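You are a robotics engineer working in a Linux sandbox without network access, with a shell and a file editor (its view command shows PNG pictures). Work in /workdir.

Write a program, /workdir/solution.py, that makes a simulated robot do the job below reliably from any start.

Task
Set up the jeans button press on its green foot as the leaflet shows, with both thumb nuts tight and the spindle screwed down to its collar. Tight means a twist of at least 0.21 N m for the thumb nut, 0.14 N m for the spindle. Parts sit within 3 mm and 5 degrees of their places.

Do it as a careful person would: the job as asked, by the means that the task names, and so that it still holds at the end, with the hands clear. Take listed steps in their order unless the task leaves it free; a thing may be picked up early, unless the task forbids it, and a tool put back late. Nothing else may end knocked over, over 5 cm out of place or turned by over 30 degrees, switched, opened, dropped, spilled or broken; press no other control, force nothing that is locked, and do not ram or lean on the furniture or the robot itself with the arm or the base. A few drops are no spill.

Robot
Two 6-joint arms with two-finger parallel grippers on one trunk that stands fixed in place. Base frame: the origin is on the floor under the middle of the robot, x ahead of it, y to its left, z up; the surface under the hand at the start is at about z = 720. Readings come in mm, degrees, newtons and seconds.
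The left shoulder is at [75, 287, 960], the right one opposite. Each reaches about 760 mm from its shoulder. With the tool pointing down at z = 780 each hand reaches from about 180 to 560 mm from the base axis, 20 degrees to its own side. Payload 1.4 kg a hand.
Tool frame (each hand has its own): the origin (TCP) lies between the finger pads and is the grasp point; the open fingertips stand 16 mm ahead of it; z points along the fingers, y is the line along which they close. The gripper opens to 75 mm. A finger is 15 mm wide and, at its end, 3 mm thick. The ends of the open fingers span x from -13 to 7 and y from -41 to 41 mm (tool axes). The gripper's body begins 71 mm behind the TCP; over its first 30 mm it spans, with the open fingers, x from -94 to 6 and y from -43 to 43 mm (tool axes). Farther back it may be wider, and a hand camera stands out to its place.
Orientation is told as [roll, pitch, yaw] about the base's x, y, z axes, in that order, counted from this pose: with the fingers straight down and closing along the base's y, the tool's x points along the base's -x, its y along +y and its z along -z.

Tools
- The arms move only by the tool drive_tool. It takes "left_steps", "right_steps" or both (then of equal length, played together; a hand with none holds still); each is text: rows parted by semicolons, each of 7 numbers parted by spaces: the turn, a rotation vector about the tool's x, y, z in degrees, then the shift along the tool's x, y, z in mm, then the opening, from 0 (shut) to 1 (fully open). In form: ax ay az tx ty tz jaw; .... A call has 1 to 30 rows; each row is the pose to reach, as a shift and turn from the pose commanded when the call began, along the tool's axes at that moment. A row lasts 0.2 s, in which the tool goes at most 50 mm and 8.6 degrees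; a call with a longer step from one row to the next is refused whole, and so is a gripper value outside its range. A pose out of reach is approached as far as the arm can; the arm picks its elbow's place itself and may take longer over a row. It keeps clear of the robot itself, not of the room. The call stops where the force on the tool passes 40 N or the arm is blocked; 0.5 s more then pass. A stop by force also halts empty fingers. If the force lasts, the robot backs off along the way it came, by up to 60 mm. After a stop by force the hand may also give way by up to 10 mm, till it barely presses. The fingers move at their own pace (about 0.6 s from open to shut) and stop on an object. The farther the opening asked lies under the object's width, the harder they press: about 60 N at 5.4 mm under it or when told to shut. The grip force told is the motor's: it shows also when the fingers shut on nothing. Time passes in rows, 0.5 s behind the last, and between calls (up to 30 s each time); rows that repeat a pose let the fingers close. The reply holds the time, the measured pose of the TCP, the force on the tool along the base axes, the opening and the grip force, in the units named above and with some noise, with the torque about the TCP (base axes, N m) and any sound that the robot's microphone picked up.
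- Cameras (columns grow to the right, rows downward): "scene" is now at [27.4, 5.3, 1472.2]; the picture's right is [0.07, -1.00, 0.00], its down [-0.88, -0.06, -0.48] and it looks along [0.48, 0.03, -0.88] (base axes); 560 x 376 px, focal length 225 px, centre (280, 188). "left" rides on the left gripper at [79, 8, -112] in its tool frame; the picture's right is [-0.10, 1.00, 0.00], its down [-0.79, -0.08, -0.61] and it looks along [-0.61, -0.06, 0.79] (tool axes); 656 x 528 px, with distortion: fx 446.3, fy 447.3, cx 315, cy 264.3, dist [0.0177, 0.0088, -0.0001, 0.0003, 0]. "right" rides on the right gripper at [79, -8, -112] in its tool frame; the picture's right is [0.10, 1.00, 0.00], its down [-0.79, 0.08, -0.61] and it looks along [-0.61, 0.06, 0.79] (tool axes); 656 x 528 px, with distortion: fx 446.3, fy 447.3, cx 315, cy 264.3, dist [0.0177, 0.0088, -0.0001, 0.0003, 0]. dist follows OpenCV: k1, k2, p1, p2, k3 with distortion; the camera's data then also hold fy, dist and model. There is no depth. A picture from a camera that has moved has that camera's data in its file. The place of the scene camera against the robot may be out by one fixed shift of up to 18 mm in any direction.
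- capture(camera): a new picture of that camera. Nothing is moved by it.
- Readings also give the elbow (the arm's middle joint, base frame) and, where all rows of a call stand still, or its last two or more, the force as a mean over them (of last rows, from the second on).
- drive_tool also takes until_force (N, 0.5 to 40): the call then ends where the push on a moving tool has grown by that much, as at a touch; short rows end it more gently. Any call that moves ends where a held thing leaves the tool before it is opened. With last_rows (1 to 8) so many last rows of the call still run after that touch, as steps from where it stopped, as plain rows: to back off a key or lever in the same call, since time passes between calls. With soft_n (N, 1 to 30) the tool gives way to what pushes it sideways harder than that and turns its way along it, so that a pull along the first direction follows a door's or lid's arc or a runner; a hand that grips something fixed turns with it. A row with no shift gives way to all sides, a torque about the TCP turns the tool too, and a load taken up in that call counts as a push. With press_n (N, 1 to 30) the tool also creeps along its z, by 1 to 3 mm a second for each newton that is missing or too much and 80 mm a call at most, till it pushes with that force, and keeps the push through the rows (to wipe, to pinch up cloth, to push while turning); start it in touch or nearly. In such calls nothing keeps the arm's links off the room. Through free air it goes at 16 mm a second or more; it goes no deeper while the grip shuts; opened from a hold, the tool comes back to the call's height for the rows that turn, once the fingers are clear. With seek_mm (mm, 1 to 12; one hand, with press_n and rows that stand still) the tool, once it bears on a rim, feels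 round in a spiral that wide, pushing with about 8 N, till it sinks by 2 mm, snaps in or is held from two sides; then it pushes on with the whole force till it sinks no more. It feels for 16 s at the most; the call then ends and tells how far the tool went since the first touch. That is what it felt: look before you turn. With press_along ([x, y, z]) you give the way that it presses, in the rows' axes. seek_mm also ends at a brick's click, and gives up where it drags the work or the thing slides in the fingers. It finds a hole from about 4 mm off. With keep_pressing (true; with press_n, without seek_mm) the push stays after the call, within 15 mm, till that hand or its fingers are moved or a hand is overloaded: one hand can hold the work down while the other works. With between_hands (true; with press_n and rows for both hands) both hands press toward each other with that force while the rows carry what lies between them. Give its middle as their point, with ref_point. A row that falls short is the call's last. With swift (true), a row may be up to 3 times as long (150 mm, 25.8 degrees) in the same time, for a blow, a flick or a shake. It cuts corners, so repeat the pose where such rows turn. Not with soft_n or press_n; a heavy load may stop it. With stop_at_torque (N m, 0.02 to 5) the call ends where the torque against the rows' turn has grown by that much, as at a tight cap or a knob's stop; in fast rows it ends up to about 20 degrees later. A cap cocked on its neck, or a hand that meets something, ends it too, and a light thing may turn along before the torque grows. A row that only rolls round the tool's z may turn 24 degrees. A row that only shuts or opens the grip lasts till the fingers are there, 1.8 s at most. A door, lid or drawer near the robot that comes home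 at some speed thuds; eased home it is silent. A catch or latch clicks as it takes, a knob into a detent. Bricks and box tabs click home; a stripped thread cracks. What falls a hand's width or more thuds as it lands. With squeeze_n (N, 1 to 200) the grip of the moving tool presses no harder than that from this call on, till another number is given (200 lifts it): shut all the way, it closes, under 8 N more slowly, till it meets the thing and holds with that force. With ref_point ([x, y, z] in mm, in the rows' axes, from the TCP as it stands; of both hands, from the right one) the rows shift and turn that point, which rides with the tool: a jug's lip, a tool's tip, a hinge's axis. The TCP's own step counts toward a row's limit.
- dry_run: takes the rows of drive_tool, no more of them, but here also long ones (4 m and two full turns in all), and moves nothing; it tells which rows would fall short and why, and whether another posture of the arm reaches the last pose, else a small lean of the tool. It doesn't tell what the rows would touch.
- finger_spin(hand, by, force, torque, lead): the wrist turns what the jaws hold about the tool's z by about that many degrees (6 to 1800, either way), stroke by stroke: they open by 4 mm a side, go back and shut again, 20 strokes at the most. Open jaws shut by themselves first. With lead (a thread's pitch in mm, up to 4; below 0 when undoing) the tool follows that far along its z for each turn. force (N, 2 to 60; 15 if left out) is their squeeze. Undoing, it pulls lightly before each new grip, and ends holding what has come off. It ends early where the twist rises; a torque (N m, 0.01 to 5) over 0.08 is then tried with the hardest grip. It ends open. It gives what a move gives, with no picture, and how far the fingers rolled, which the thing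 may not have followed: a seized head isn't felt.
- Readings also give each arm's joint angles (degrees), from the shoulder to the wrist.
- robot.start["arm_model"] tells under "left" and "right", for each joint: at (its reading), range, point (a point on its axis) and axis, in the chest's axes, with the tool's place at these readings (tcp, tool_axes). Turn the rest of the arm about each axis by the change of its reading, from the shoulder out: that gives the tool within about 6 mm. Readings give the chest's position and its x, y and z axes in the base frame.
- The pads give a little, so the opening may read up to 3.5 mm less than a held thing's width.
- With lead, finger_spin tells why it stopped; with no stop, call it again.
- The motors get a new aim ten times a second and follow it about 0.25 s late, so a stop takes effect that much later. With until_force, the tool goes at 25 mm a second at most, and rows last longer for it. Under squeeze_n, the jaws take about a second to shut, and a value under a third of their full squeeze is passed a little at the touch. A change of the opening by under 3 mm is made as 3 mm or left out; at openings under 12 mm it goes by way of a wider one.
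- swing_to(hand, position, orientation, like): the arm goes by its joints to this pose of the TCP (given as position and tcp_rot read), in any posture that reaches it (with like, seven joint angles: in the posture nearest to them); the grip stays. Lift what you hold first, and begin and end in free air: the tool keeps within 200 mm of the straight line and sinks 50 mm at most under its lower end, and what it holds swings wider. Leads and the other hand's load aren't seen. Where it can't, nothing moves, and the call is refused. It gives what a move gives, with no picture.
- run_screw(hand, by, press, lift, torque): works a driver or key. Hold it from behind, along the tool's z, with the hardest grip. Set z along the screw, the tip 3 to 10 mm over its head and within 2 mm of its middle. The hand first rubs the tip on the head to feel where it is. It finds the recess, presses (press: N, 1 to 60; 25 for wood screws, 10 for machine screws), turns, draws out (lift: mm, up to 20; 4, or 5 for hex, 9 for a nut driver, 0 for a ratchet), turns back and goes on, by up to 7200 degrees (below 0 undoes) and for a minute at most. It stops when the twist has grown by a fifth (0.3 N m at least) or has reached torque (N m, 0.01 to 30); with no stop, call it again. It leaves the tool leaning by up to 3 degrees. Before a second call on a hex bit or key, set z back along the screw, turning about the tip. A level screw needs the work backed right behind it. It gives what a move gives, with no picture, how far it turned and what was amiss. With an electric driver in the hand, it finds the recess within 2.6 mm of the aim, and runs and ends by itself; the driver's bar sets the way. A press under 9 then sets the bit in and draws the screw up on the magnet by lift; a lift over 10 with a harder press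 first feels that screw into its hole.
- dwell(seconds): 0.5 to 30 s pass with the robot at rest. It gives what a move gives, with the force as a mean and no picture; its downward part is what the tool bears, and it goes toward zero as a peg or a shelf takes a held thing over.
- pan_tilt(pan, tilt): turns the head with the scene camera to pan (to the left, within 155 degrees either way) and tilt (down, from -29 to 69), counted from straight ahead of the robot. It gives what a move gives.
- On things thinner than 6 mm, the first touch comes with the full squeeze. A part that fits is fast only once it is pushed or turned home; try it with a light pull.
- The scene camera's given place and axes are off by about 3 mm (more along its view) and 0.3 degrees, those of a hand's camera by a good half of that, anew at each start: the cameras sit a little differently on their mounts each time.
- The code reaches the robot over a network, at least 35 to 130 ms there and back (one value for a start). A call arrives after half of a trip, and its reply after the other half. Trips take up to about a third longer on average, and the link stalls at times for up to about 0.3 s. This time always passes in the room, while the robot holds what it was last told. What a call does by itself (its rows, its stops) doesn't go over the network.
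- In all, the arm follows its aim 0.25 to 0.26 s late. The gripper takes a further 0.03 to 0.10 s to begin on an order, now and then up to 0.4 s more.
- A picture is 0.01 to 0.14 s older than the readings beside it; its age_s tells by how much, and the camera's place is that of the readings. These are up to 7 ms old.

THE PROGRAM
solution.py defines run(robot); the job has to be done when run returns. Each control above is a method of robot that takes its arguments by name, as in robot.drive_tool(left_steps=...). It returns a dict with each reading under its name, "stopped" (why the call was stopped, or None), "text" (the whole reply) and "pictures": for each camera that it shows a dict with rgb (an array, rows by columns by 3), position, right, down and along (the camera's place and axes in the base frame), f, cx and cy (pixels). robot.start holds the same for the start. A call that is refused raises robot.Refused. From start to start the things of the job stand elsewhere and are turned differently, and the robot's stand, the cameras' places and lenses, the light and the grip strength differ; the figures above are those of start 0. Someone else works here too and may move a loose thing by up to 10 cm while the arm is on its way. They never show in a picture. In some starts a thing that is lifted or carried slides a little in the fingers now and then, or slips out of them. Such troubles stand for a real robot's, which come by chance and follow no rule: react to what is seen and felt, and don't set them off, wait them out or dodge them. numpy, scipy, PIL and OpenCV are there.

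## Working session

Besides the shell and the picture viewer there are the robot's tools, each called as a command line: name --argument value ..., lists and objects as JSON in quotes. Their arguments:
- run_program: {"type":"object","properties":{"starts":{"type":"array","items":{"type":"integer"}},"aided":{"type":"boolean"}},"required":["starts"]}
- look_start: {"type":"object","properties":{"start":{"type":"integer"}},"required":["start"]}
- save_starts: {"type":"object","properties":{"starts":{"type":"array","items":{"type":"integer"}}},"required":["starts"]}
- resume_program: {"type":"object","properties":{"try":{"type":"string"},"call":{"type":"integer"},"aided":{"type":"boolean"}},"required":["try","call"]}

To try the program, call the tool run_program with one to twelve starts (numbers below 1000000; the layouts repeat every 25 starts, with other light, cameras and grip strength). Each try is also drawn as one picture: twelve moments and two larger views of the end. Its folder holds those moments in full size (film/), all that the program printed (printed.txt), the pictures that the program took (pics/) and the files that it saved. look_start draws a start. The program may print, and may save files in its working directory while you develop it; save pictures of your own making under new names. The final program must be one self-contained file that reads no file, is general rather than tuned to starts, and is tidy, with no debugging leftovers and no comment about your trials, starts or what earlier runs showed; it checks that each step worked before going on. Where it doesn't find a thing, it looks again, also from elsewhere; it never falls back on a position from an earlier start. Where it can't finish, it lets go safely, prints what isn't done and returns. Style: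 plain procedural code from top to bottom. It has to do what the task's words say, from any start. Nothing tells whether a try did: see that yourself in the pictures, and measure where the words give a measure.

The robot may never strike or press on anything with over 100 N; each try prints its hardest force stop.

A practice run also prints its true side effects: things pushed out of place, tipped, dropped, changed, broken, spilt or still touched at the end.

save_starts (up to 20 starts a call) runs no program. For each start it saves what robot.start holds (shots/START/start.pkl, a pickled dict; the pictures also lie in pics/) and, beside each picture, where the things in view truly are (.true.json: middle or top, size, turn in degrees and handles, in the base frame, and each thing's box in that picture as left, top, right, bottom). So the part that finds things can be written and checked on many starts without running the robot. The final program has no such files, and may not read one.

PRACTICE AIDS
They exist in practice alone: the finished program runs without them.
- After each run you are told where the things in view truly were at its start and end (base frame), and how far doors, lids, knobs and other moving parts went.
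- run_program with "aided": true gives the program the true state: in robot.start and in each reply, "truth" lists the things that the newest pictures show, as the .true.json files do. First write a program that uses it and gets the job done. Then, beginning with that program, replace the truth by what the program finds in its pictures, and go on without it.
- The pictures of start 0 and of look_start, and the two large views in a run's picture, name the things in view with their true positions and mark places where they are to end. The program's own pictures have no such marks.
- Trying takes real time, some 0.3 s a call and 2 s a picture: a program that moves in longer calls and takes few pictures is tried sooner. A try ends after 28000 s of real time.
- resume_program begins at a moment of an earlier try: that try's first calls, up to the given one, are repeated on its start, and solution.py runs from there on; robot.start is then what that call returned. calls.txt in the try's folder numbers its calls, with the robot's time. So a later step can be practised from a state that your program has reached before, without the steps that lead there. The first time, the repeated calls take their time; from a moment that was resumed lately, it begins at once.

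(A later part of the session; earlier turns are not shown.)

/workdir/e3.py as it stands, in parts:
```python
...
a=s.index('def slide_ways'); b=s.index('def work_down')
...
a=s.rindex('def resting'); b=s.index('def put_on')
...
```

```bash
cd /workdir && cat src/h_find.py src/i_take.py src/f_motion.py
```

```text
# ---------------------------------------------------------------- what stands where

KIT = {'bridge': 1, 'sleeve': 2, 'nut': 2, 'block': 1, 'rest': 1}
HEAD_POSES = ((0, 58), (22, 52), (-22, 52), (0, 66))


def fitted_names():
    return [name for name, _ in STATE['fitted']]


def press_things():
    """The foot and the parts that are on it, as (model, place)."""
    foot = foot_place()
    return [(MODELS['foot'], foot)] + [(MODELS[name], foot @ seat) for name, seat in STATE['fitted']]


def loose_things(but=None):
    """The things on the table as (model, place), but for the part at one place."""
    stays = ['block', 'rest'] if 'plate' in STATE['taken'] else ['block']
    return [(model_of(name), place) for _, name, place in STATE['loose']
            if but is None or apart(place, but) > 15 or name in stays]


def head_view(pan, tilt):
    for hand in SIDE:
        park(hand)
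    if STATE['head'] != (pan, tilt):
        STATE['reply'], STATE['head'] = STATE['robot'].pan_tilt(pan=pan, tilt=tilt), (pan, tilt)
    view = prepare(STATE['robot'].capture(camera='scene')['pictures']['scene'])
    view['camera'] = STATE['head shift'] @ view['camera']
    keep('scene', view)  #D
    return view


def best_kit(seen):
    """The likeliest sightings of the things that are not yet on the press."""
    kit = []
    for likeness, name, place in sorted(seen, key=lambda s: -s[0]):
        x, y = (inv(foot_place()) @ place)[:2, 3]
        count = (fitted_names() + [known for _, known, _ in kit]).count(name)
        if (abs(x) > 100 or abs(y) > 50) and count < KIT.get(name, 0):
            kit.append((likeness, name, place))
    return kit


def note(view, shrink):
    """Notes the loose things in a view. Those out of its sight, as behind the press, stay as they were noted."""
    press = np.max([silhouette(view, model, place) for model, place in press_things()], axis=0)
    unseen = grown(press, 2 * shrink) | view['hidden']

    def in_sight(place):
        point = apply(inv(view['camera']) @ place, [(0, 0, 10)])
        column, row = project(view, point)[0].round().astype(int)
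        inside = point[0, 2] > 0 and 8 < row < press.shape[0] - 8 and 8 < column < press.shape[1] - 8
        return inside and not unseen[row, column]

    seen = [s for s in sightings(view, shrink) if in_sight(s[2])]
    kept = [s for s in STATE['loose'] if not in_sight(s[2]) and all(apart(s[2], new[2]) > 24 for new in seen)]
    STATE['loose'] = best_kit(seen + [(0.9 * likeness, name, place) for likeness, name, place in kept])
    say('survey', *['%s %.2f %s' % (n[:6], l, T[:2, 3].round()) for l, n, T in STATE['loose']])  #D


def forget(name, place):
    STATE['loose'] = [s for s in STATE['loose'] if s[1] != name or apart(s[2], place) > 24]


def look_at(point, z, swing=0):
    """A view of a point from the hand that is nearer to it, or None."""
    for hand in sorted(SIDE, key=lambda hand: np.linalg.norm(point - arm_base(hand))):
        T = best_viewpoint(hand, point, heading(hand, point) + swing * SIDE[hand], 10, z)
        if T is not None:
            park(other(hand))
            travel(hand, T, FULL_GAP)
            return look(hand)
    return None


def views():
    """Views of the table with how far to shrink them: from the head, then from the hands, first behind the press."""
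    for pan, tilt in HEAD_POSES:
        yield head_view(pan, tilt), 1
    x, y = foot_place()[:2, 3]
    for point in [(x + 110, y + 60), (x + 110, y - 60)] + [(x, y) for y in (300, 0, -300) for x in (300, 540)]:
        view = look_at(np.array([*point, TABLE]), TABLE + 260)
        if view:
            yield view, 4


def hide_lookalikes(view, name):
    """Masks what has the part's colour on other things."""
    others = [(model_of(thing, name), place) for _, thing, place in STATE['loose'] if thing != name]
    for model, place in press_things() + others:
        same = [p for p in model if p['colour'] == PARTS[name]['colour'] and p['kind'] == 'solid']
        if same and (inv(view['camera']) @ place)[2, 3] > 60:
            view['hidden'] = view['hidden'] | grown(silhouette(view, same, place), 8)


def agreement(view, name, place):
    """How well the part's colours and edges at about this place agree with a view: 2 is perfect."""
    found = fit(view, MODELS[name], place, [1.5] * 3 + [2] * 3, reach=6)
    return search(view, MODELS[name], found['place'], 2)[0] + found['share'] * found['good'] / (found['good'] + 25)


def poses_near(view, name, point, levels, span):
    """The likeliest poses of the part near a point, at rest on one of the levels: (agreement, pose), the best first."""
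    field, period, found = edge_field(view), PARTS[name]['period'], []
    for lean, level in product(PARTS[name]['leans'], levels):
        yaws = range(0, 360 if lean % 180 else max(period, 1), 6 if period == 180 else 12)
        starts = [resting_on(name, about(2, yaw) @ about(0, lean), np.r_[point[:2], level]) for yaw in yaws]
        seen = sorted((search_edges(view, field, MODELS[name], start, span) for start in starts), key=lambda s: -s[0])
        for _, start in seen[:3 if period else 6]:
            place = fit(view, MODELS[name], start, [8, 8, 3, 6, 6, 8])['place']
            found.append((agreement(view, name, place), place))
    return sorted(found, key=lambda f: -f[0])[:12]


def any_pose(name, seat, point):
    """Looks from two sides for the part near a point, however it lies. Returns its pose, or None."""
    levels = [TABLE, TABLE + 12, TABLE + 24]
    if apart(flat(*point), foot_place()) < 110 and seat[2, 3] > 30:
        levels.append(TABLE + seat[2, 3])
    seen, places = [], []
    for swing, span in ((0, 90), (-70, 40)):
        view = look_at(np.r_[point[:2], max(point[2], TABLE + 10)], max(clear_height(), point[2] + 110), swing)
        if view is None:
            return None
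        hide_lookalikes(view, name)
        found = poses_near(view, name, point, levels, span)
        say('  any', name, point, [(round(a, 2), round(lean_of(T)), round(lowest(name, T) - TABLE)) for a, T in found[:4]])  #D
        if not seen and found[0][0] < 1.05:
            return None
        seen, places, point = seen + [view], places + [place for _, place in found], middle_of(name, found[0][1])
    rating, place = max(((sum(agreement(view, name, T) for view in seen), T) for T in places), key=lambda f: f[0])
    say('  best', round(rating, 2), middle_of(name, place), 'lean', lean_of(place), 'low', lowest(name, place), 'TRUE', truth(name))  #D
    if lean_of(place) < 7:
        place = resting_on(name, about(2, yaw_of(place)), np.r_[middle_of(name, place)[:2], lowest(name, place)])
    if lowest(name, place) < TABLE + 3:
        place[2, 3] += TABLE - lowest(name, place)
    return place if rating > 2.25 else None


def clues(view, name):
    """Points at which a lost part may be: where it was last, in its holder, at patches of its colour, round about."""
    last, colour = STATE['last'], PARTS[name]['colour'].replace('brass', 'warm')
    home, inside = HOLDERS.get(name, (None, None))
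    homes = [(place @ inside)[:3, 3] for _, thing, place in STATE['loose'] if thing == home]
    most = 9000 if PARTS[name]['period'] else 2600
    patches = [middle for seen, middle, area in blobs(view) if seen == colour and 100 < area < most]
    patches.sort(key=lambda point: sum(np.linalg.norm(point - near) for near in last))
    around = [near + apply(flat(yaw=yaw), [75, 0, 0]) for near in last for yaw in range(0, 360, 60)]
    return last + homes + patches[:5] + around


def whereabouts(name, seat):
    """Looks round until the part shows, and closely if it is lost. Returns the places of such parts."""
    looked, (wanted, inside) = [], holder(name)
    for view, shrink in views():
        note(view, shrink)
        places = [place @ inside for _, noted, place in STATE['loose'] if noted == wanted]
        if places and not STATE['lost']:
            return places
        for point in clues(view, name) if STATE['lost'] else []:
            if all(np.hypot(*(point - old)[:2]) > 30 for old in looked):
                looked.append(point)
                STATE['astray'] = any_pose(name, seat, point)
                if STATE['astray'] is not None:
                    STATE['taken'].add(name)
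                    forget(name, flat(*middle_of(name, STATE['astray'])))
                    return [STATE['astray']]
    STATE['lost'] = True
    if not places:
        raise Trouble('it is nowhere to be seen')
    return places


def see_foot(hand, first):
    """Measures the foot with the hand's camera and adds that to the calibration."""
    view = look(hand)
    _, place = search(view, MODELS['foot'], foot_place(), 120 if first else 40, (-6, 0, 6) if first else (0,), 4)
    found = fit(view, MODELS['foot'], place, [30, 30, 30, 8, 8, 8], reach=20)
    say('  foot', hand, round(found['share'], 2), found['good'], untwist(inv(foot_place()) @ found['place']))  #D
    if found['share'] < 0.5 or found['good'] < 80:
        return False
    STATE['foot views'].append((hand, view['joints'] - STATE['errors'][OFFSETS[hand]],
                                inv(view['camera']) @ found['place'], found['info']))
    solve_errors()
    return True


def calibrate(hand):
    """Looks at the foot from several sides, which tells where the hand and its camera truly are."""
    good = 0
    for swing, tilt, higher in ((0, 15, 30), (-35, 35, 0), (-75, 10, 0), (-20, 0, 20), (35, 35, 0), (75, 10, 0),
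                                (0, 25, 60), (-50, 20, 60), (50, 20, 60), (0, 35, 20)):
        middle = apply(foot_place(), [0, 0, 25])
        T = best_viewpoint(hand, middle, heading(hand, middle) + swing, tilt, clear_height() + higher)
        if T is not None and good < 6:
            try:
                travel(hand, T, FULL_GAP)
            except Trouble:
                continue
            good += see_foot(hand, good == 0)
    park(hand)
    if good < 3:
        raise Trouble('the %s camera does not make out the foot' % hand)


def find_foot():
    for pan, tilt in HEAD_POSES:
        view = head_view(pan, tilt)
        seen = sightings(view)
        feet = [place for _, name, place in seen if name == 'foot']
        if feet:
            break
    else:
        raise Trouble('the foot is nowhere to be seen')
    STATE['foot'] = feet[0]
    kit = [(MODELS['foot'], STATE['foot'])] + [(model_of(name), place) for _, name, place in best_kit(seen)]
    map_surroundings(view, kit)
    for hand in SIDE:
        calibrate(hand)
    STATE['head shift'] = flat(*(foot_place()[:2, 3] - STATE['foot'][:2, 3]))
    view['camera'] = STATE['head shift'] @ view['camera']
    map_surroundings(view, [(model, STATE['head shift'] @ place) for model, place in kit])
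    note(view, 1)
    say('errors', STATE['errors'], 'foot', foot_place()[:3, 3])  #D


# ---------------------------------------------------------------- taking a part

def post_mask(view, place):
    """The mask of the view, widened by a post that stands between the camera and place."""
    hidden, eye = view['hidden'].copy(), view['camera']
    for post in (foot_place() @ flat(side * POST_X) for side in (-1, 1)):
        between = apart(post, place) > 20 and apart(post, eye) < apart(place, eye)
        if between and apply(inv(eye) @ post, [0, 0, 110])[2] > 25:
            hidden |= grown(silhouette(view, POST, post), 5)
    return hidden


def hiding(view, place, things):
    """The mask of the view, widened by the things that stand between the camera and place."""
    hidden, eye = view['hidden'].copy(), view['camera']
    for model, where in things:
        aside = apart(where, place) > 40 and distance_to(place[None, :3, 3], [(model, where)])[0] > 0
        if aside and apart(where, eye) < apart(place, eye) and apply(inv(eye), where[:3, 3])[2] > 90:
            hidden |= grown(silhouette(view, model, where), 3)
    return hidden


def find_near(view, model, expected, span, yaws, sigma, things):
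    """The better of two fits: one from the expected place, one from where the colours look most like the model."""
    likeness, start = search(view, model, expected, span, yaws, 4 if span > 40 and len(yaws) > 1 else 2)
    fits = [fit(view, model, T, sigma, reach=12, hidden=hiding(view, T, things)) for T in (start, expected)]
    found = max(fits, key=merit)
    say('  near', round(likeness, 2), [(round(float(f["share"]), 2), f["good"]) for f in fits], found['place'][:3, 3], untwist(inv(expected) @ found['place']))  #D
    if likeness + found['share'] < 1 or found['share'] < 0.4 or found['good'] < 25:
        raise Trouble('it is not where it was seen')
    return found['place']


def locate(hand, name, expected, span):
    """Measures and notes a part, or the holder that it is in, near the expected place. Returns the places of both."""
    view, period, noted = look(hand), PARTS[name]['period'], STATE['astray'] is None
    seen_as, inside = holder(name)
    forget(seen_as, expected)
    STATE['astray'], STATE['last'] = None, [middle_of(name, expected @ inside)]
    things, tipping = press_things() + loose_things(), 6 if lean_of(expected) > 3 else 0.3
    yaws = (-8, -4, 0, 4, 8) if period or seen_as != name else (0,)
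    place = find_near(view, model_of(seen_as), expected, span, yaws, [8, 8, 2.5, tipping, tipping, 5], things)
    if noted:
        STATE['loose'].append((1.0, seen_as, place))
    else:
        STATE['astray'] = place
    if seen_as == name:
        return place, place
    yaws = {0: (0,), 60: range(-30, 30, 10), 180: (-4, 0, 4)}[period]
    part = find_near(view, upper(name), place @ inside, 16, yaws, [2, 2, 1, 0.3, 0.3, 5], things)
    return place, part if name == 'plate' else place @ inside @ flat(yaw=yaw_of(inv(place @ inside) @ part))


def holds(plan):
    hand = plan['hand']
    return STATE['reply'][hand + '_gripper_force'] > 2 and abs(gap_of(hand) - plan['how']['width'] + 1) < 5.5


def in_hand(view, plan, sigma):
    """Measures how the part lies in the tool's frame, also after it has slid. Returns the share of edges that fit."""
    if not holds(plan):
        raise Trouble('it is not in the fingers')
    name, held = plan['name'], plan['held']
    place = view['tool'] @ held
    hidden = post_mask(view, place)
    best = fit(view, MODELS[name], place, [sigma] * 3 + [0.7 * sigma] * 3, reach=8, hidden=hidden)
    if best['share'] < 0.6:
        least = best['share'] + 0.1
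        for drop, pivot in ((3, 0), (7, 0), (11, 0), (15, 0), (0, 6), (0, -6), (7, 6), (7, -6), (0, 14), (0, -14)):
            start = flat(z=-drop) @ view['tool'] @ twist([0, 0, 0, 0, pivot, 0]) @ held
            found = fit(view, MODELS[name], start, [3] * 5 + [0.7 * sigma], reach=12, hidden=hidden)
            if found['share'] > least and found['good'] > 25 and merit(found) > merit(best):
                best = found
    plan['held'] = inv(view['tool']) @ best['place']
    say('  in hand', name, round(best['share'], 2), best['good'], untwist(inv(held) @ plan['held']), 'y', plan['held'][1, 3].round(1))  #D
    return best['share']


def pick_up(plan, place):
    """Looks at the part from near by, grips it and lifts it. Notes its pose in the tool's frame."""
    name, hand, how = plan['name'], plan['hand'], plan['how']
    stand = place @ inv(holder(name)[1])
    swing = (0, 25, -25)[len(STATE['tried']['take']) % 3]
    T = best_viewpoint(hand, stand[:3, 3] + [0, 0, 15], plan['yaw'] + swing, 5, max(clear_height(), stand[2, 3] + 100))
    if T is None:
        raise Trouble('no hand can look at it')
    park(other(hand))
    travel(hand, T, FULL_GAP)
    stand, place = locate(hand, name, stand, 60)
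    things = press_things() + loose_things(but=place)
    rating, yaw = best_yaw(hand, how, place, plan['tilt'], PARTS[name]['below'] + 25, SPARE_GAP, things)
    plan['yaw'] = yaw if rating else plan['yaw']
    goal = grip_pose(how, place, plan['yaw'], plan['tilt'])
    if room(hand, goal) < -6:
        raise Trouble('it is out of reach')
    travel(hand, raised(hand, goal, goal[2, 3] + 42), higher=-25)
    stand, place = locate(hand, name, stand, 24)
    plan['yaw'] = min(grip_yaws(how, place), key=lambda yaw: abs(wrap(yaw - plan['yaw'])))
    goal = grip_pose(how, place, plan['yaw'], plan['tilt'])
    move(hand, flat(z=22) @ goal, how['width'] + SPARE_GAP)
    come_down(hand, goal, PAD_MIDDLE, 1.2, 8)
    if apart(tool(hand), goal) > 6 or tool(hand)[2, 3] > goal[2, 3] + 4.5:
        raise Trouble('the fingers did not get round it')
    plan['held'], STATE['plan'], STATE['astray'] = inv(tool(hand)) @ place, plan, None
    set_fingers(hand, 0, PARTS[name]['squeeze'])
    plan['held'] = inv(tool(hand)) @ place
    say('  gripped', gap_of(hand), STATE['reply'][hand + '_gripper_force'], untwist(inv(goal) @ tool(hand)))  #D
    if not holds(plan):
        raise Trouble('the fingers shut beside it')
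    STATE['load'][hand] = PARTS[name]['mass']
    STATE['taken'].add(name)
    forget(name, place)
    move(hand, flat(z=PARTS[name]['below'] + 22) @ tool(hand), step=8)
    if in_hand(look(hand), plan, 2) < 0.35:
        raise Trouble('it sits askew in the fingers')


def reach_for(plan, place):
    """Leads the open fingers round a part that the other hand holds out at about place, and shuts them."""
    hand, model = plan['hand'], MODELS[plan['name']]
    travel(hand, place @ inv(plan['held']) @ flat(z=-70), plan['how']['width'] + SPARE_GAP + 10, higher=100)
    for back in (30, 0):
        view = look(hand)
        starts = [place, search_edges(view, edge_field(view), model, place, 30, level=False)[1]]
        found = max((fit(view, model, place, [5] * 3 + [3] * 3, start) for start in starts), key=merit)
        say('  offered', round(found['share'], 2), found['good'], untwist(inv(place) @ found['place']))  #D
        place = found['place'] if found['share'] > 0.4 else place
        move(hand, place @ inv(plan['held']) @ flat(z=-back), step=6)
    say('  reached', untwist(inv(tool(hand)) @ place @ inv(plan['held'])))  #D
    plan['held'] = inv(tool(hand)) @ place
    set_fingers(hand, 0, PARTS[plan['name']]['squeeze'])
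    if not holds(plan):
        raise Trouble('the other hand has not got hold of it')


def step_back(hand):
    set_fingers(hand, FULL_GAP)
    follow(hand, line(tool(hand), tool(hand) @ flat(z=-70), 10))
    park(hand)


def hand_over(plan):
    """Passes the held part to the other hand. Returns that hand's plan."""
    onward, mass = plan['onward'], PARTS[plan['name']]['mass']
    giver, taker, lifted = plan['hand'], onward['hand'], tool(plan['hand'])
    try:
        travel(giver, onward['meeting'] @ inv(plan['held']), higher=100)
        in_hand(look(giver), plan, 2)
        reach_for(onward, tool(giver) @ plan['held'])
    except Trouble:
        if not parked(taker):
            step_back(taker)
        travel(giver, lifted, higher=100)
        raise
    for hand, lift in ((taker, 9.81 * mass), (giver, -9.81 * mass)):
        follow(hand, [tool(hand)], force=[0, 0, lift])
    STATE['plan'], STATE['load'][giver], STATE['load'][taker] = onward, 0.0, mass
    step_back(giver)
    in_hand(look(taker), onward, 3)
    return onward


def choose(name, seat, places):
    """The best plan for any of the places, and that place. Only where there is none may the hand pass things nearer."""
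    for nearer in (0.0, 4.0):
        STATE['nearer'] = nearer
        ways = ways_to_seat(name, seat)
        plans = [(plan_take(name, place, ways), place) for place in places]
        if any(plan for plan, _ in plans):
            return max((pair for pair in plans if pair[0]), key=lambda pair: pair[0]['ease'])
    STATE['astray'] = None
    raise Trouble('no hand can take it to its place')


def take(name, seat):
    """Picks the part up so that it can go on its seat. One that lies badly is first set down elsewhere."""
    for _ in range(5):
        places = whereabouts(name, seat) if STATE['astray'] is None else [STATE['astray']]
        plan, place = choose(name, seat, places)
        say('plan', {k: v for k, v in plan.items() if k not in ('how', 'down', 'onward')}, list(plan['how'].values())[1:], *([plan['down'][:3, 3], plan['down'][:3, 2] * 10] if 'down' in plan else []))  #D
        try:
            pick_up(plan, place)
        finally:
            STATE['tried']['take'].append(plan)
        if 'onward' in plan:
            plan = hand_over(plan)
        if 'down' not in plan:
            plan['seat'] = seat
            return plan
        set_down(plan)
    raise Trouble('it does not come to lie ready')


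# ---------------------------------------------------------------- moving

FULL_GAP = 75.0
FRICTION = np.array([0.17, 0.8, 0.55, 0.45, 0.5, 0.42])   # degrees by which a moving joint trails its command
STIFFNESS = np.array([1.4, 1.4, 1.4, 0.2, 0.2, 0.2])       # N m for each degree


def gap_of(hand):
    return STATE['reply'][hand + '_finger_gap']


def line(A, B, step=30.0):
    """Poses on the straight way from A to B."""
    way = untwist(inv(A) @ B)
    count = int(max(1, np.ceil(np.linalg.norm(way[:3]) / step - 0.01), np.ceil(np.linalg.norm(way[3:]) / 6.5)))
    return [A @ twist(way * (i + 1) / count) for i in range(count)]


def drive(hand, commands, gap=None, **options):
    """Sends poses as the motors read them. Returns why the robot stopped early, or None."""
    STATE['gap'][hand] = STATE['gap'][hand] if gap is None else float(np.clip(gap, 0, FULL_GAP))
    poses = []
    for command in commands:
        last = poses[-1] if poses else STATE['command'][hand]
        way = untwist(inv(last) @ command)
        poses += line(last, command) if np.linalg.norm(way[:3]) > 48 or np.linalg.norm(way[3:]) > 8.3 else [command]
    while poses:
        start, rows = STATE['command'][hand], []
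        while poses and len(rows) < 30 and not (rows and np.linalg.norm(rows[-1][3:]) > 165):
            rows.append(untwist(inv(start) @ poses.pop(0)))
        jaw = STATE['gap'][hand] / FULL_GAP
        text = '; '.join(' '.join('%.4f' % v for v in (*row[3:], *row[:3], jaw)) for row in rows)
        reply = STATE['reply'] = STATE['robot'].drive_tool(**{hand + '_steps': text}, **options)
        STATE['command'][hand] = start @ twist(rows[-1])
        trace(hand, options)  #D
        if reply['stopped'] or 'short by' in reply['text']:
            STATE['command'][hand], STATE['strain'][hand] = read_pose(hand), np.zeros(6)
            STATE['adrift'] = set(SIDE)
            say('  STOP', reply['stopped'], extra(reply)[:170])  #D
            return reply['stopped'] or 'a pose was out of reach'
    return None


def strain(hand, q, force):
    """How far the commands have to lead the joints for the tool to push with this force."""
    T, axes, points = chain(hand, q)
    return np.cross(axes, T[:3, 3] - points) @ force / 1000 / STIFFNESS


def follow(hand, path, gap=None, force=(0, 0, 0), learn=0.0):
    """Leads the tool through true poses, with each joint's command ahead by its friction and by the force."""
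    last, command = joints(hand, read_pose(hand)), joints(hand, STATE['command'][hand]) - STATE['strain'][hand]
    way, commands = np.zeros(6), []
    for T, push in zip(path, np.broadcast_to(force, (len(path), 3))):
        q = read_joints(hand, T)
        if q[2] < min(JOINT_LOW[2] - 3, last[2] - 1):
            return 'a pose is out of reach'
        moves = np.abs(q - last) > 0.04
        way[moves], last[moves] = np.sign(q - last)[moves], q[moves]
        lead = STATE['bias'][hand] + strain(hand, q, [0, 0, 9.81 * STATE['load'][hand]]) + FRICTION * way
        command = np.where(way != 0, last + lead, command)
        pushing = strain(hand, q, push)
        commands.append(chain(hand, command + pushing)[0])
    STATE['strain'][hand] = pushing
    stopped = drive(hand, commands, gap)
    if not stopped:
        STATE['bias'][hand] += learn * np.abs(way) * np.clip(last - joints(hand, read_pose(hand)), -3, 3)
    return stopped


def glide(hand, path, gap=None, learn=0.3):
    """A move through free air. What is missed at its end corrects the next commands."""
    stopped = follow(hand, path, gap, learn=learn)
    if stopped:
        raise Trouble('the %s hand was stopped: %s' % (hand, stopped))


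def move(hand, goal, gap=None, step=30.0):
    glide(hand, line(tool(hand), goal, step), gap)


def pose_error(T, goal, point):
    """How far a point that rides with the tool lies from its goal, and with less weight how far the tool is turned."""
    return np.r_[apply(goal, point) - apply(T, point), untwist(goal @ inv(T))[3:] * [0.15, 0.15, 0.7]]


def miss(hand, goal, point):
    return np.linalg.norm(np.delete(pose_error(tool(hand), goal, point), 2))


def sparing(hand, goal, point):
    """A pose that puts the point where goal does, but leaves alone the joints with play where they are nearly right."""
    now, q = true_joints(hand, read_pose(hand)), joints(hand, goal)
    free = np.ones(6, bool)
    for joint, near in ((0, 0.3), (4, 0.15), (5, 0.3)):
        if abs(q[joint] - now[joint]) < near:
            q[joint], free[joint] = now[joint], False
            T, axes, points = chain(hand, q)
            rates = np.c_[np.radians(np.cross(axes, apply(T, point) - points)), axes * [0.15, 0.15, 0.7]]
            q[free] += np.linalg.lstsq(rates[free].T, pose_error(T, goal, point), rcond=1e-3)[0]
    return chain(hand, q)[0]


def come_down(hand, goal, point=(0, 0, 0), tolerance=0.8, tries=3):
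    """Comes down to goal from just above, again until it hits: only so does friction repeat itself.
    Each new try is judged more mildly."""
    for attempt in range(tries):
        end = sparing(hand, goal, point)
        above = raised(hand, end, end[2, 3] + 10)
        glide(hand, line(tool(hand), above, 10) + line(above, end, 2.5), learn=0.7 if attempt == 0 else 0.5)
        slack = 0.4 * attempt
        if miss(hand, goal, point) < tolerance + slack and abs(tool(hand)[2, 3] - goal[2, 3]) < 2.2 + slack / 2:
            break
    say('    down', attempt, apply(tool(hand), point) - apply(goal, point), round(np.linalg.norm(untwist(inv(goal) @ tool(hand))[3:]), 2))  #D


def resync(hand):
    """After a stop the commanded pose is unknown, so it is set anew. Only in free air."""
    if hand in STATE['adrift']:
        T = read_pose(hand)
        angles = Rotation.from_matrix(T[:3, :3] @ DOWN).as_euler('xyz', degrees=True)
        try:
            STATE['reply'] = STATE['robot'].swing_to(hand=hand, position=T[:3, 3].tolist(), orientation=angles.tolist())
        except STATE['robot'].Refused:
            say('  swing refused')  #D
            return
        STATE['command'][hand], STATE['bias'][hand], STATE['strain'][hand] = T, np.zeros(6), np.zeros(6)
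        STATE['adrift'].discard(hand)


def raised(hand, T, z):
    """The pose at height z or above, shifted and tilted as far as the joints and the robot's body demand."""
    T = flat(z=max(0, z - T[2, 3])) @ T
    inward = apply(flat(yaw=heading(hand, T[:3, 3])), [-8, 0, 0])
    for _ in range(15):
        if joints(hand, T)[2] < JOINT_LOW[2] + 6:
            T = flat(*inward) @ T
        elif off_body(hand, T) < 20:
            T = flat(x=6) @ T
    q, offsets = joints(hand, T), STATE['errors'][OFFSETS[hand]]
    q[3:5] = np.clip(q, JOINT_LOW + offsets - 1, JOINT_HIGH + offsets + 1)[3:5]
    return chain(hand, q)[0]


def clear_height():
    """With the TCP this high, an empty hand passes over everything."""
    return TABLE + (245 if 'spindle' in fitted_names() else 170)


def travel(hand, goal, gap=None, higher=0.0):
    """Goes up, over by the joints and down to the goal."""
    z = clear_height() + higher
    here = tool(hand)
    up, over = raised(hand, here, z), raised(hand, goal, z)
    path = line(here, up) if up[2, 3] > here[2, 3] + 3 else []
    if hand in STATE['adrift']:
        if path:
            follow(hand, path)
        resync(hand)
        up = raised(hand, tool(hand), z)
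        path = line(tool(hand), up)
    a, b = joints(hand, up), joints(hand, over)
    count = int(np.ceil(max(np.abs(b - a).max() / 5, np.linalg.norm(up[:3, 3] - over[:3, 3]) / 35, 1)))
    for share in np.arange(1, count + 1) / count:
        path.append(raised(hand, chain(hand, a + (b - a) * share)[0], z - 5))
    if over[2, 3] > goal[2, 3] + 1:
        path += line(over, goal)
    glide(hand, path, gap)


def rest_pose(hand):
    return pose(aim(0, 25), [300, 340 * SIDE[hand], 1090])


def parked(hand):
    return np.linalg.norm(tool(hand)[:3, 3] - rest_pose(hand)[:3, 3]) < 40


def park(hand):
    """Takes the hand out of the head camera's view and the other hand's way."""
    if not parked(hand):
        travel(hand, rest_pose(hand), higher=40)
        STATE['adrift'].add(hand)


def set_fingers(hand, gap, squeeze=None):
    options = {} if squeeze is None else dict(squeeze_n=squeeze)
    drive(hand, [STATE['command'][hand]] * 2, gap, **options)
```

```bash
cd /workdir && cat src/g_plan.py; cat show.py; ls runs/057_start314; sed -n 60,200p runs/057_start314/calls.txt | cut -c1-150
```

```text
# ---------------------------------------------------------------- choosing a grip

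# below: how far the part hangs under its origin. pin: how much of that goes into a hole.
# period: the turn after which it looks the same (0: any). rims: the heights over its seat at which it has to
# find a hole or a post. leans: those at which it may come to rest after a fall. pitch: of its thread.
# tight: the twist that it needs, in N m. squeeze, turning: the grip for carrying and for turning it, in N.
# step: the turn between readings of the twist.
PARTS = {
    'die': dict(below=13, pin=13, period=0, squeeze=200, mass=0.08, rims=(12.5,), colour='black',
                leans=(0, 90, 30, 65, 180)),
    'sleeve': dict(below=0, pin=0, period=0, squeeze=15, mass=0.02, rims=(98, 70), colour='red', leans=(0, 90)),
    'plate': dict(below=12, pin=0, period=180, squeeze=200, mass=0.5, rims=(62, 33.5), colour='steel',
                  leans=(0, 60, 90, 180)),
    'bridge': dict(below=0, pin=0, period=180, squeeze=200, mass=0.55, rims=(29,), colour='green', leans=(0, 90, 180)),
    'nut': dict(below=0, pin=0, period=0, squeeze=30, mass=0.07, rims=(11,), colour='brass', leans=(0, 90, 60, 180),
                pitch=1.25, tight=0.21, turning=45, step=30),
    'spindle': dict(below=45, pin=45, period=60, squeeze=200, mass=0.12, rims=(45,), colour='black',
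                    leans=(0, 77, 107, 180), pitch=1.5, tight=0.14, turning=9, step=15),
}


def grip(name, width, tip, period=0, shift=0.0, roll=0.0):
    """A way to hold a part: its width there, the fingertips' height over its origin, the turn after which the
    grip fits again, how far it lies toward the part's near end and how far the tool leans sideways."""
    return dict(name=name, width=width, tip=tip, period=period, shift=shift, roll=roll, release=5 + abs(roll) / 2)


GRIPS = {g['name']: g for g in (grip('die', 28, 3), grip('sleeve', 26, 23), grip('plate', 32, 0, 180),
                                grip('bridge', 32, 4, 180), grip('nut', 28, 5.5), grip('spindle', 46, 22, 60))}
# These serve for a part that lies too far or too cramped for the usual grip.
OTHER_GRIPS = [grip('bridge', 28, 19), grip('plate', 32, 0, 180, shift=48), grip('plate', 32, 0, 180, shift=57),
               grip('plate', 35, 1.5, 180, roll=24), grip('plate', 35, 1.5, 180, roll=-24),
               grip('sleeve', 26, 28, shift=3), grip('sleeve', 26, 2), grip('nut', 28, 8.5, shift=3)]
# With these a long part is taken that lies on its back or its side.
TURNING_GRIPS = [grip(name, width, tip, 180, shift, roll) for shift in (45, -45) for name, width, tip, roll in (
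    ('plate', 32, 2, 180), ('plate', 14, 9, 90), ('plate', 14, 9, -90),
    ('bridge', 32, 4, 180), ('bridge', 18, 11, 90), ('bridge', 18, 11, -90))]
THREAD = 8.0   # the height over their seats at which the nuts and the spindle meet their threads
PAD_MIDDLE = np.array([0.0, 0.0, 8.0])
PAD_OVER_TIP = 8.6
SPARE_GAP = 18.0
MEETING = np.array([420.0, 0.0, TABLE + 320])
TILTS, FAR_TILTS = [*range(5, 56, 5)], [58, 60, 62]


def is_long(name):
    return PARTS[name]['period'] == 180


def gripper_points(gap):
    """Points on the surface of the fingers, the body, the wrist and the camera, in the tool's frame."""
    if gap not in STATE['clouds']:
        points = []
        for z in np.linspace(16, -58, 22):
            back = np.interp(-z, [-16, -13.5, 5, 26, 42, 55], [-4, -7, -22, -40, -60, -94])
            front = np.interp(-z, [-16, -12], [4, 7])
            thick = np.interp(-z, [-16, -2, 15, 22, 36, 58], [3, 4.7, 8, 11, 18, 28])
            for x in np.linspace(back, front, int((front - back) / 5) + 2):
                across = np.linspace(0, thick, int(thick / 5) + 2 if x in (back, front) else 2)
                points += [(x, side * (gap / 2 + y), z) for side in (-1, 1) for y in across]
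        points += [(x, y, -58) for x in np.arange(-94, 8, 6) for y in np.arange(-gap / 2, gap / 2, 6)]
        points += [(x, y, z) for z in (-71, -85, -101) for x in np.linspace(-94, 6, 15)
                   for y in np.linspace(-43, 43, 13) if x in (-94, 6) or abs(y) == 43]
        points += [(-44 + 36 * np.cos(a), 36 * np.sin(a), z)
                   for z in range(-110, -210, -12) for a in np.arange(0, 6.2, 0.3)]
        points += [(x, y, -108) for x in range(0, 66, 7) for y in (-16, -8, 0, 8, 16)]
        points += [(86 + 10 * a - 7 * b, y, -121 + 7.6 * a + 9 * b)
                   for a, b in product((-1, 0, 1), repeat=2) for y in range(-21, 22, 7)]
        STATE['clouds'][gap] = np.array(points, float)
    return STATE['clouds'][gap]


def distance_to(points, things):
    return np.min([beside(apply(inv(place), points), p) for model, place in things for p in model], axis=0)


def clearance(T, gap, things):
    """The least distance between the gripper at T and the things, or the table beyond the fingertips."""
    local = gripper_points(round(gap))
    points = apply(T, local)
    low = np.maximum(distance('thing', points), points[:, 2] - TABLE - 45)
    least = min(points[local[:, 2] < -40, 2].min() - TABLE - 4, low.min(), distance('tall', points).min() - 8)
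    for model, place in things:
        top = place[2, 3] + max(p['z'][1] for p in model)
        near = points[(points[:, 2] < top + 12) & (np.hypot(*(points[:, :2] - place[:2, 3]).T) < 130)]
        if len(near):
            near = apply(inv(place), near)
            for p in model:
                if p['kind'] != 'hole':
                    least = min(least, np.maximum(beside(near, p), near[:, 2] - p['z'][1]).min())
    return least


def grip_pose(how, place, yaw, tilt):
    """The tool's pose that holds the part at place. The tilt counts from the part's axis."""
    R, middle = aim(0, tilt), np.mean(MODELS[how['name']][0]['z'])
    T = pose(R, [-how['shift'], 0, how['tip'] + PAD_OVER_TIP - middle] - R @ PAD_MIDDLE)
    along, across = about(2, yaw).T[:2] @ place[:3, :3]
    turned = 180 * (along[0] < 0) if how['period'] == 180 else np.degrees(np.arctan2(-across[0], across[1]))
    T = place @ flat(z=middle, yaw=turned) @ pose(about(0, how['roll']), 0) @ T
    if lean_of(place) > 20:
        tips = lowest(how['name'], place) + (8.5 if lean_of(place) < 160 else 2)
        T[2, 3] += max(0, tips + PAD_OVER_TIP - apply(T, PAD_MIDDLE)[2])
    return T


def grip_yaws(how, place):
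    """The tool's yaws at which the grip fits the part. A round part that lies is held across its axis."""
    if how['period'] == 180 or (20 < lean_of(place) < 160 and not is_long(how['name'])):
        x, y, _ = place[:3, 0 if is_long(how['name']) else 2]
        return np.degrees(np.arctan2(y, x)) + np.array([0, 180])
    return yaw_of(place) + np.arange(0, 360, how['period'] or 10)


def points_down(T):
    return T[2, 2] < -0.45 and abs(T[2, 1]) < 0.6


def ease(hand, T, rise, gap, things):
    """Rates a tool pose, with the way up from it: 0 where it can't be used, 1 where all is roomy."""
    spare = min(room(hand, T), room(hand, flat(z=rise) @ T)) if points_down(T) else 0
    if spare <= 0:
        return 0.0
    free = clearance(T, gap, things) + STATE['nearer']
    return float(ramp(spare, -8, 24) * ramp(free, 0.5, 4) * ramp(free, -20, 8))


def badly_seen(hand, T, place):
    """Whether a part at place glares into the hand's camera, which is straight over it, or a post hides it."""
    ray = apply(inv(foot_place()), np.linspace(place[:3, 3], apply(T, STATE['mount'][hand][:3, 3]), 20))
    if abs(place[2, 2]) > 0.9 and ray[-1, 2] - ray[0, 2] > 0.9 * np.linalg.norm(ray[-1] - ray[0]):
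        return True
    ray = ray[(ray[:, 2] < STUD_TOP) & (np.hypot(*(ray - ray[0])[:, :2].T) > 25)]
    return bool((np.hypot(np.abs(ray[:, 0]) - POST_X, ray[:, 1]) < 17).any())


def best_yaw(hand, how, place, tilt, rise, spare_gap, things):
    """The easiest way to hold a part at place with this tilt: (ease, yaw)."""
    rated = []
    for yaw in grip_yaws(how, place):
        off = abs(wrap(yaw - heading(hand, place[:3, 3])))
        T = grip_pose(how, place, yaw, tilt)
        rating = ease(hand, T, rise, how['width'] + spare_gap, things) if off < 135 else 0
        if rating and not how['period'] and badly_seen(hand, T, place):
            rating *= 0.3
        rated.append((rating * (1 - off / 600), yaw))
    return max(rated)


def stroke_range(hand, how, place, tilt, rise, things):
    """The widest range of yaws through which the hand can turn a part at place: (from, to), clockwise."""
    best, start = (0, 0), None
    for yaw in heading(hand, place[:3, 3]) + np.arange(110, -111, -10):
        if ease(hand, grip_pose(how, place, yaw, tilt), rise, how['width'] + 14, things) < 0.4:
            start = None
        else:
            start = yaw if start is None else start
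            best = max(best, (start, yaw), key=lambda r: r[0] - r[1])
    return best


def grips_for(name, tilts=TILTS, usual=15, job='take', grips=(*GRIPS.values(), *OTHER_GRIPS)):
    """Each grip for a part, with each hand and tilt. The usual grip and tilt rate best, unless they have failed."""
    ways = []
    for how, hand, tilt in product(grips, SIDE, tilts):
        if how['name'] == name:
            failures = sum(hand == plan['hand'] and abs(tilt - plan['tilt']) < 10 for plan in STATE['tried'][job])
            rating = (1 if how is GRIPS[name] else 0.35) * 0.7 ** failures / (1 + ((abs(tilt) - usual) / 40) ** 2)
            ways.append(dict(name=name, how=how, hand=hand, tilt=tilt, ease=rating))
    return ways


def ways_to_seat(name, seat):
    """The grips with which the part can be put on its seat, with their ease and the tool's yaw there."""
    rise, things, seat, ways = PARTS[name]['rims'][0] + 15, press_things() + loose_things(), foot_place() @ seat, []
    for way in grips_for(name):
        how, hand, tilt = way['how'], way['hand'], way['tilt']
        if name == 'nut':
            yaw, last = stroke_range(hand, how, seat, tilt, rise, things)
            rating = float(ramp(yaw - last, 30, 130) * ramp(yaw - last, -900, 220))
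        elif how is GRIPS[name] or name == 'plate':
            free = dict(how, period=0) if name == 'spindle' else how
            rating, yaw = best_yaw(hand, free, flat(z=3) @ seat, tilt, rise, how['release'], things)
        else:
            continue
        if rating:
            ways.append(dict(way, ease=way['ease'] * rating, seat_yaw=yaw))
    return ways


def plan_grip(place, ways):
    """The best of these ways for a part that lies at place, with the tool's yaw there. None if there is none."""
    things = press_things() + loose_things(but=place)
    best = dict(ease=0.0)
    for way in sorted(ways, key=lambda way: -way['ease']):
        if way['ease'] > best['ease']:
            rise = PARTS[way['name']]['below'] + 25
            rating, yaw = best_yaw(way['hand'], way['how'], place, way['tilt'], rise, SPARE_GAP, things)
            if rating * way['ease'] > best['ease']:
                best = dict(way, ease=rating * way['ease'], yaw=yaw)
    return best if best['ease'] else None


def free_spots(name, hand):
    """Points on the table with room around them for this part, those within easy reach of both hands first."""
    need = 105 if PARTS[name]['period'] else 65
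    spots = np.array([(x, y, TABLE) for x in range(290, 560, 30) for y in range(-420, 421, 30)], float)
    spare = np.minimum(distance('edge', spots), distance_to(spots, press_things() + loose_things()))
    cost = np.hypot(spots[:, 0] - 360, spots[:, 1] / 2) + 6 * np.maximum(need - spare, 0)
    suits = (spare > need - 30) & (np.hypot(*(spots - arm_base(hand))[:, :2].T) < 520)
    return [spots[i] for i in np.argsort(cost) if suits[i]][:24:3]


def plan_down(plan, T, lean, onward):
    """For a part that the tool holds at T: a pose of the tool that puts it on the table at about this lean,
    where one of the onward ways (if any are given) can take it. None if there is none."""
    name, hand, held = plan['name'], plan['hand'], plan['held']
    things, across = press_things() + loose_things(but=T @ held), about(2, yaw_of(T))[:, 1]
    tipped = [pose(turn(angle * across), 0) @ T for angle in sorted(range(-100, 101, 5), key=abs)]
    tipped = [U for U in tipped if abs(lean_of(U @ held) - lean) < 12]
    tipped.sort(key=lambda U: abs(lean_of(U @ held) - lean) // 2)
    for U in filter(points_down, tipped):
        for spot, swing in product(free_spots(name, hand), (0, -30, 30, -60, 60, -90, 90, -120, 120)):
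            R = about(2, heading(hand, spot) + swing - yaw_of(U))
            down = resting_on(name, R @ (U @ held)[:3, :3], spot) @ inv(held)
            if ease(hand, flat(z=-4) @ down, 40, plan['how']['width'] + SPARE_GAP, things) > 0.45:
                then = plan_grip(resting_on(name, R @ (tipped[0] @ held)[:3, :3], spot), onward)
                if not onward or (then and then['ease'] > 0.1):
                    return down
    return None


def usable(place, ways):
    """Those of the ways that can take a part at place, the best first."""
    return sorted(filter(None, (plan_grip(place, [way]) for way in ways)), key=lambda plan: -plan['ease'])


def plan_relay(place, ways, goals):
    """One of the ways, with a pose that puts the part down again for the first goal that can be met.
    A goal is a lean and the onward ways. None if there is none."""
    for (lean, onward), plan in product(goals, usable(place, ways)):
        T = grip_pose(plan['how'], place, plan['yaw'], plan['tilt'])
        down = plan_down(dict(plan, held=inv(T) @ place), T, lean, onward)
        if down is not None:
            return dict(plan, down=down, ease=0.01 * plan['ease'])
    return None


def hands_apart(A, B, gaps):
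    """The least distance between two grippers with these poses and openings."""
    return KDTree(apply(A, gripper_points(gaps[0]))).query(apply(B, gripper_points(gaps[1])))[0].min()


def meeting_place(hands):
    """The part's pose in the air with which both hands, given with their poses on the part, hold it most easily."""
    middle, half = (JOINT_HIGH + JOINT_LOW) / 2, (JOINT_HIGH - JOINT_LOW) / 2

    def cramp(x, start):
        angles = [joints(hand, start @ twist(x) @ T @ flat(z=-35)) for hand, T in hands]
        return np.r_[np.ravel((np.array(angles) - middle) / half) ** 3, x[:3] / 250]

    starts = [pose(R, MEETING) for R in Rotation.create_group('I').as_matrix()]
    start = min(starts, key=lambda start: np.linalg.norm(cramp(np.zeros(6), start)))
    return start @ twist(least_squares(cramp, np.zeros(6), args=(start,), ftol=0.01).x)


def plan_meeting(plan, held, ways):
    """One of the ways in which the other hand can take the held part over, with the part's pose in the air."""
    takers = [way for way in ways if way['hand'] != plan['hand'] and not way['how']['roll']]
    for way, yaw in product(sorted(takers, key=lambda way: -way['ease']), (0, 180)):
        giver, taker = inv(held), grip_pose(way['how'], flat(), yaw, way['tilt'])
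        gaps = [round(p['how']['width'] + SPARE_GAP) for p in (plan, way)]
        backs = (0, 0), (0, 30), (30, 0), (0, 70), (70, 0)
        if all(hands_apart(giver @ flat(z=-a), taker @ flat(z=-b), gaps) > 9 for a, b in backs):
            hands = [(plan['hand'], giver), (way['hand'], taker)]
            place = meeting_place(hands)
            poses = [(hand, place @ T @ flat(z=-back)) for (hand, T), back in product(hands, (0, 70))]
            if all(room(hand, T) > 10 and SIDE[hand] * apply(T, -WRIST_TO_TCP)[1] > 60 and T[2, 3] > TABLE + 240
                   for hand, T in poses):
                return dict(way, held=inv(taker), meeting=place)
    return None


def plan_turn_over(name, place, ways):
    """A way to take a long part that lies on its back or side, and to pass it to the other hand the right way up."""
    grips = grips_for(name, grips=TURNING_GRIPS)
    givers = [giver for giver in grips if any(way['hand'] != giver['hand'] for way in ways)]
    for plan in usable(place, givers)[:12]:
        onward = plan_meeting(plan, inv(grip_pose(plan['how'], place, plan['yaw'], plan['tilt'])) @ place, ways)
        if onward:
            return dict(plan, onward=onward)
    return plan_relay(place, grips, [(lean_of(place), givers)])


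def plan_take(name, place, ways):
    """The best way to take a part at place. One that lies badly is first put down upright where one of the ways can
    take it, or else on its side and ready to be raised, or else anyhow, where it has more room."""
    lean, stands = lean_of(place), name != 'spindle'
    if lean > 45 and is_long(name):
        return plan_turn_over(name, place, ways)
    direct = plan_grip(place, ways) if lean < 45 or not stands else None
    lying = (PARTS[name]['leans'][1], grips_for(name, range(-40, 51, 5)) if stands else ways)
    if direct or lean < 20 or is_long(name):
        return direct or plan_relay(place, grips_for(name, TILTS + FAR_TILTS), [(0, ways) if stands else lying])
    anyhow = [(rest, []) for rest in PARTS[name]['leans'] if 85 < rest < lean + 12]
    return plan_relay(place, grips_for(name, range(-175, 181, 5), lean), [(0, ways)] * stands + [lying] + anyhow)


def viewpoint(hand, point, yaw, tilt, z):
    """A tool pose at height z from which the camera sees point just beyond the fingertips."""
    R = aim(yaw, tilt)
    seat = STATE['mount'][hand]
    ray, eye = R @ seat[:3, :3] @ [0, -0.22, 1], R @ seat[:3, 3]
    return pose(R, point - eye + ray * (z + eye[2] - point[2]) / ray[2])


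def best_viewpoint(hand, point, yaw, tilt, z):
    """The viewpoint within reach that is nearest to this yaw and tilt."""
    ahead = heading(hand, point)
    options = [(abs(wrap(y - yaw)) + 2 * abs(t - tilt), y, t) for y in [yaw, *(ahead + np.arange(-90, 91, 15))]
               for t in range(0, 45, 5)]
    for _, y, t in sorted(options):
        T = viewpoint(hand, point, y, t, z)
        if room(hand, T) > 8 and clearance(T, FULL_GAP, []) > 12:
            return T
    return None
from dev import *
import sys,glob,os
def load(run):
    d=glob.glob('/workdir/runs/'+run+'*')[0] if not os.path.isdir('/workdir/runs/'+run) else '/workdir/runs/'+run
    L=pickle.load(open(d+'/log.pkl','rb'))
    fs=sorted([f for f in glob.glob(d+'/pics/*.png') if not os.path.basename(f).startswith('000_')],key=lambda f:int(os.path.basename(f).split('_')[0]))
    for v,f in zip(L['views'],fs[-len(L['views']):]): v['file']=f
    return d,L
def get(d,v):
    f=v['file']
    V=prepare(dict(v['raw'],rgb=cv2.imread(f)[:,:,::-1])); V['camera']=v['camera']; V['tool']=v['tool']; V['drawn']=v['drawn']
    V['hidden']=np.unpackbits(np.frombuffer(zlib.decompress(v['hidden']),np.uint8) if isinstance(v['hidden'],bytes) else v['hidden'])[:V['hidden'].size].reshape(V['hidden'].shape); return V
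if __name__=='__main__':
    d,L=load(sys.argv[1]); ims=[]
    for c in sys.argv[2:]:
        v=min(L['views'],key=lambda v:abs(v['call']-int(c))); im=drawn(get(d,v))
        im=im[110:528,70:590].copy() if v['hand']!='scene' else cv2.resize(im[::-1,::-1],(520,418))
        cv2.putText(im,str(v['call']),(5,20),0,0.7,(0,0,255),2); ims.append(im)
    n=3 if len(ims)>4 or len(ims)==3 else 2
    while len(ims)%n: ims.append(ims[0]*0)
    cv2.imwrite('/workdir/v/a.png',np.vstack([np.hstack(ims[i:i+n]) for i in range(0,len(ims),n)]))
calls.txt
film
film.png
pics
printed.txt
solution.py
60 87.7 s capture
61 92.8 s drive_tool
62 93.8 s dwell
63 93.9 s capture
64 95.6 s drive_tool
65 96.6 s dwell
66 96.7 s capture
67 98.8 s drive_tool
68 100.6 s drive_tool
69 101.6 s dwell
70 101.7 s capture
71 102.9 s drive_tool
72 104.1 s drive_tool
73 105.9 s drive_tool
74 107.7 s drive_tool
75 108.8 s dwell
76 108.8 s capture
77 110.6 s drive_tool
78 112.8 s drive_tool
79 114.9 s drive_tool
80 117.1 s drive_tool
81 119.3 s drive_tool
82 120.4 s drive_tool
83 122.8 s drive_tool
84 123.9 s dwell
85 124.0 s capture
86 125.4 s drive_tool
87 126.6 s drive_tool
88 129.1 s drive_tool
89 130.1 s dwell
90 130.2 s capture
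91 131.2 s drive_tool
92 132.4 s drive_tool
93 133.6 s drive_tool
94 134.7 s dwell
95 134.7 s capture
96 138.8 s drive_tool
97 139.9 s dwell
98 140.0 s capture
99 142.8 s drive_tool
100 142.9 s capture
101 145.0 s swing_to
102 148.6 s drive_tool
103 149.7 s dwell
104 149.7 s capture
105 152.4 s drive_tool
106 153.5 s dwell
107 153.6 s capture
108 154.4 s drive_tool
109 156.2 s drive_tool
110 157.9 s drive_tool
111 160.1 s drive_tool
112 161.3 s drive_tool
113 162.3 s dwell
114 162.4 s capture
115 167.7 s drive_tool
116 168.7 s dwell
117 168.8 s capture
118 170.4 s drive_tool
119 172.2 s drive_tool
120 173.3 s dwell
121 173.3 s capture
122 174.6 s drive_tool
123 175.8 s drive_tool
124 177.3 s drive_tool
125 179.1 s drive_tool
126 180.2 s dwell
127 180.3 s capture
128 181.5 s drive_tool
129 182.7 s drive_tool
130 184.5 s drive_tool
131 185.5 s dwell
132 185.6 s capture
133 187.5 s drive_tool
134 189.2 s drive_tool
135 191.0 s drive_tool
136 193.2 s drive_tool
137 195.4 s drive_tool
138 197.6 s drive_tool
139 198.7 s drive_tool
140 200.5 s drive_tool
141 202.1 s drive_tool
142 203.7 s drive_tool
143 204.8 s dwell
144 204.9 s capture
145 207.0 s drive_tool
146 208.6 s drive_tool
147 210.1 s drive_tool
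148 212.3 s drive_tool
149 214.5 s drive_tool
150 216.7 s drive_tool
151 218.8 s drive_tool
152 220.0 s drive_tool
153 221.2 s drive_tool
154 222.4 s drive_tool
155 223.5 s drive_tool
156 224.7 s drive_tool
157 225.9 s drive_tool
158 227.1 s drive_tool
159 228.2 s drive_tool
160 229.4 s drive_tool
161 230.6 s drive_tool
162 231.7 s drive_tool
163 234.1 s drive_tool
164 235.2 s dwell
165 235.2 s capture
166 236.3 s drive_tool
167 237.3 s drive_tool
168 238.4 s drive_tool
169 239.5 s dwell
170 239.6 s capture
171 244.1 s drive_tool
172 244.2 s capture
173 246.3 s swing_to
174 250.3 s drive_tool
175 251.4 s dwell
176 251.5 s capture
177 254.4 s drive_tool
178 255.4 s dwell
179 255.5 s capture
180 256.9 s drive_tool
181 258.6 s drive_tool
182 260.4 s drive_tool
183 262.6 s drive_tool
184 263.8 s drive_tool
185 264.9 s dwell
186 265.0 s capture
187 271.5 s drive_tool
188 272.5 s dwell
189 272.6 s capture
190 274.5 s drive_tool
191 276.1 s drive_tool
192 277.2 s dwell
193 277.2 s capture
194 278.5 s drive_tool
195 279.6 s drive_tool
196 281.2 s drive_tool
197 282.8 s drive_tool
198 283.9 s dwell
199 283.9 s capture
200 285.2 s drive_tool
```

```bash
cd /workdir && ls runs/057_start314/pics | head -40 | tr '\n' ' '; cat > sheet.py <<'E'
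import sys,glob,os,cv2,numpy as np
run=sys.argv[1]; ims=[]
for c in sys.argv[2:]:
    f=glob.glob('/workdir/runs/%s/pics/%03d_*.png'%(run,int(c)))[0]; im=cv2.imread(f)
    im=im[110:528,70:590].copy() if 'scene' not in f else cv2.resize(im,(520,418))
    im=np.clip(im*1.35,0,255).astype('uint8')
    cv2.putText(im,os.path.basename(f),(5,20),0,0.7,(0,0,255),2); ims.append(im)
n=3 if len(ims)>4 or len(ims)==3 else 2
while len(ims)%n: ims.append(ims[0]*0)
cv2.imwrite('/workdir/v/a.png',np.vstack([np.hstack(ims[i:i+n]) for i in range(0,len(ims),n)]))
E
python3 sheet.py 057_start314 76 85 90 95 98 121
```

```text
000_left.json 000_left.png 000_right.json 000_right.png 000_scene.json 000_scene.png 007_scene.json 007_scene.png 012_left.json 012_left.png 016_left.json 016_left.png 019_left.json 019_left.png 023_left.json 023_left.png 027_left.json 027_left.png 030_left.json 030_left.png 036_right.json 036_right.png 040_right.json 040_right.png 044_right.json 044_right.png 047_right.json 047_right.png 051_right.json 051_right.png 055_right.json 055_right.png 057_scene.json 057_scene.png 062_right.json 062_right.png 065_right.json 065_right.png 072_right.json 072_right.png Traceback (most recent call last):
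  File "/workdir/sheet.py", line 4, in <module>
    f=glob.glob('/workdir/runs/%s/pics/%03d_*.png'%(run,int(c)))[0]; im=cv2.imread(f)
      ~~~~~~~~~~~~~~~~~~~~~~~~~~~~~~~~~~~~~~~~~~~~~~~~~~~~~~~~~~^^^
IndexError: list index out of range
```

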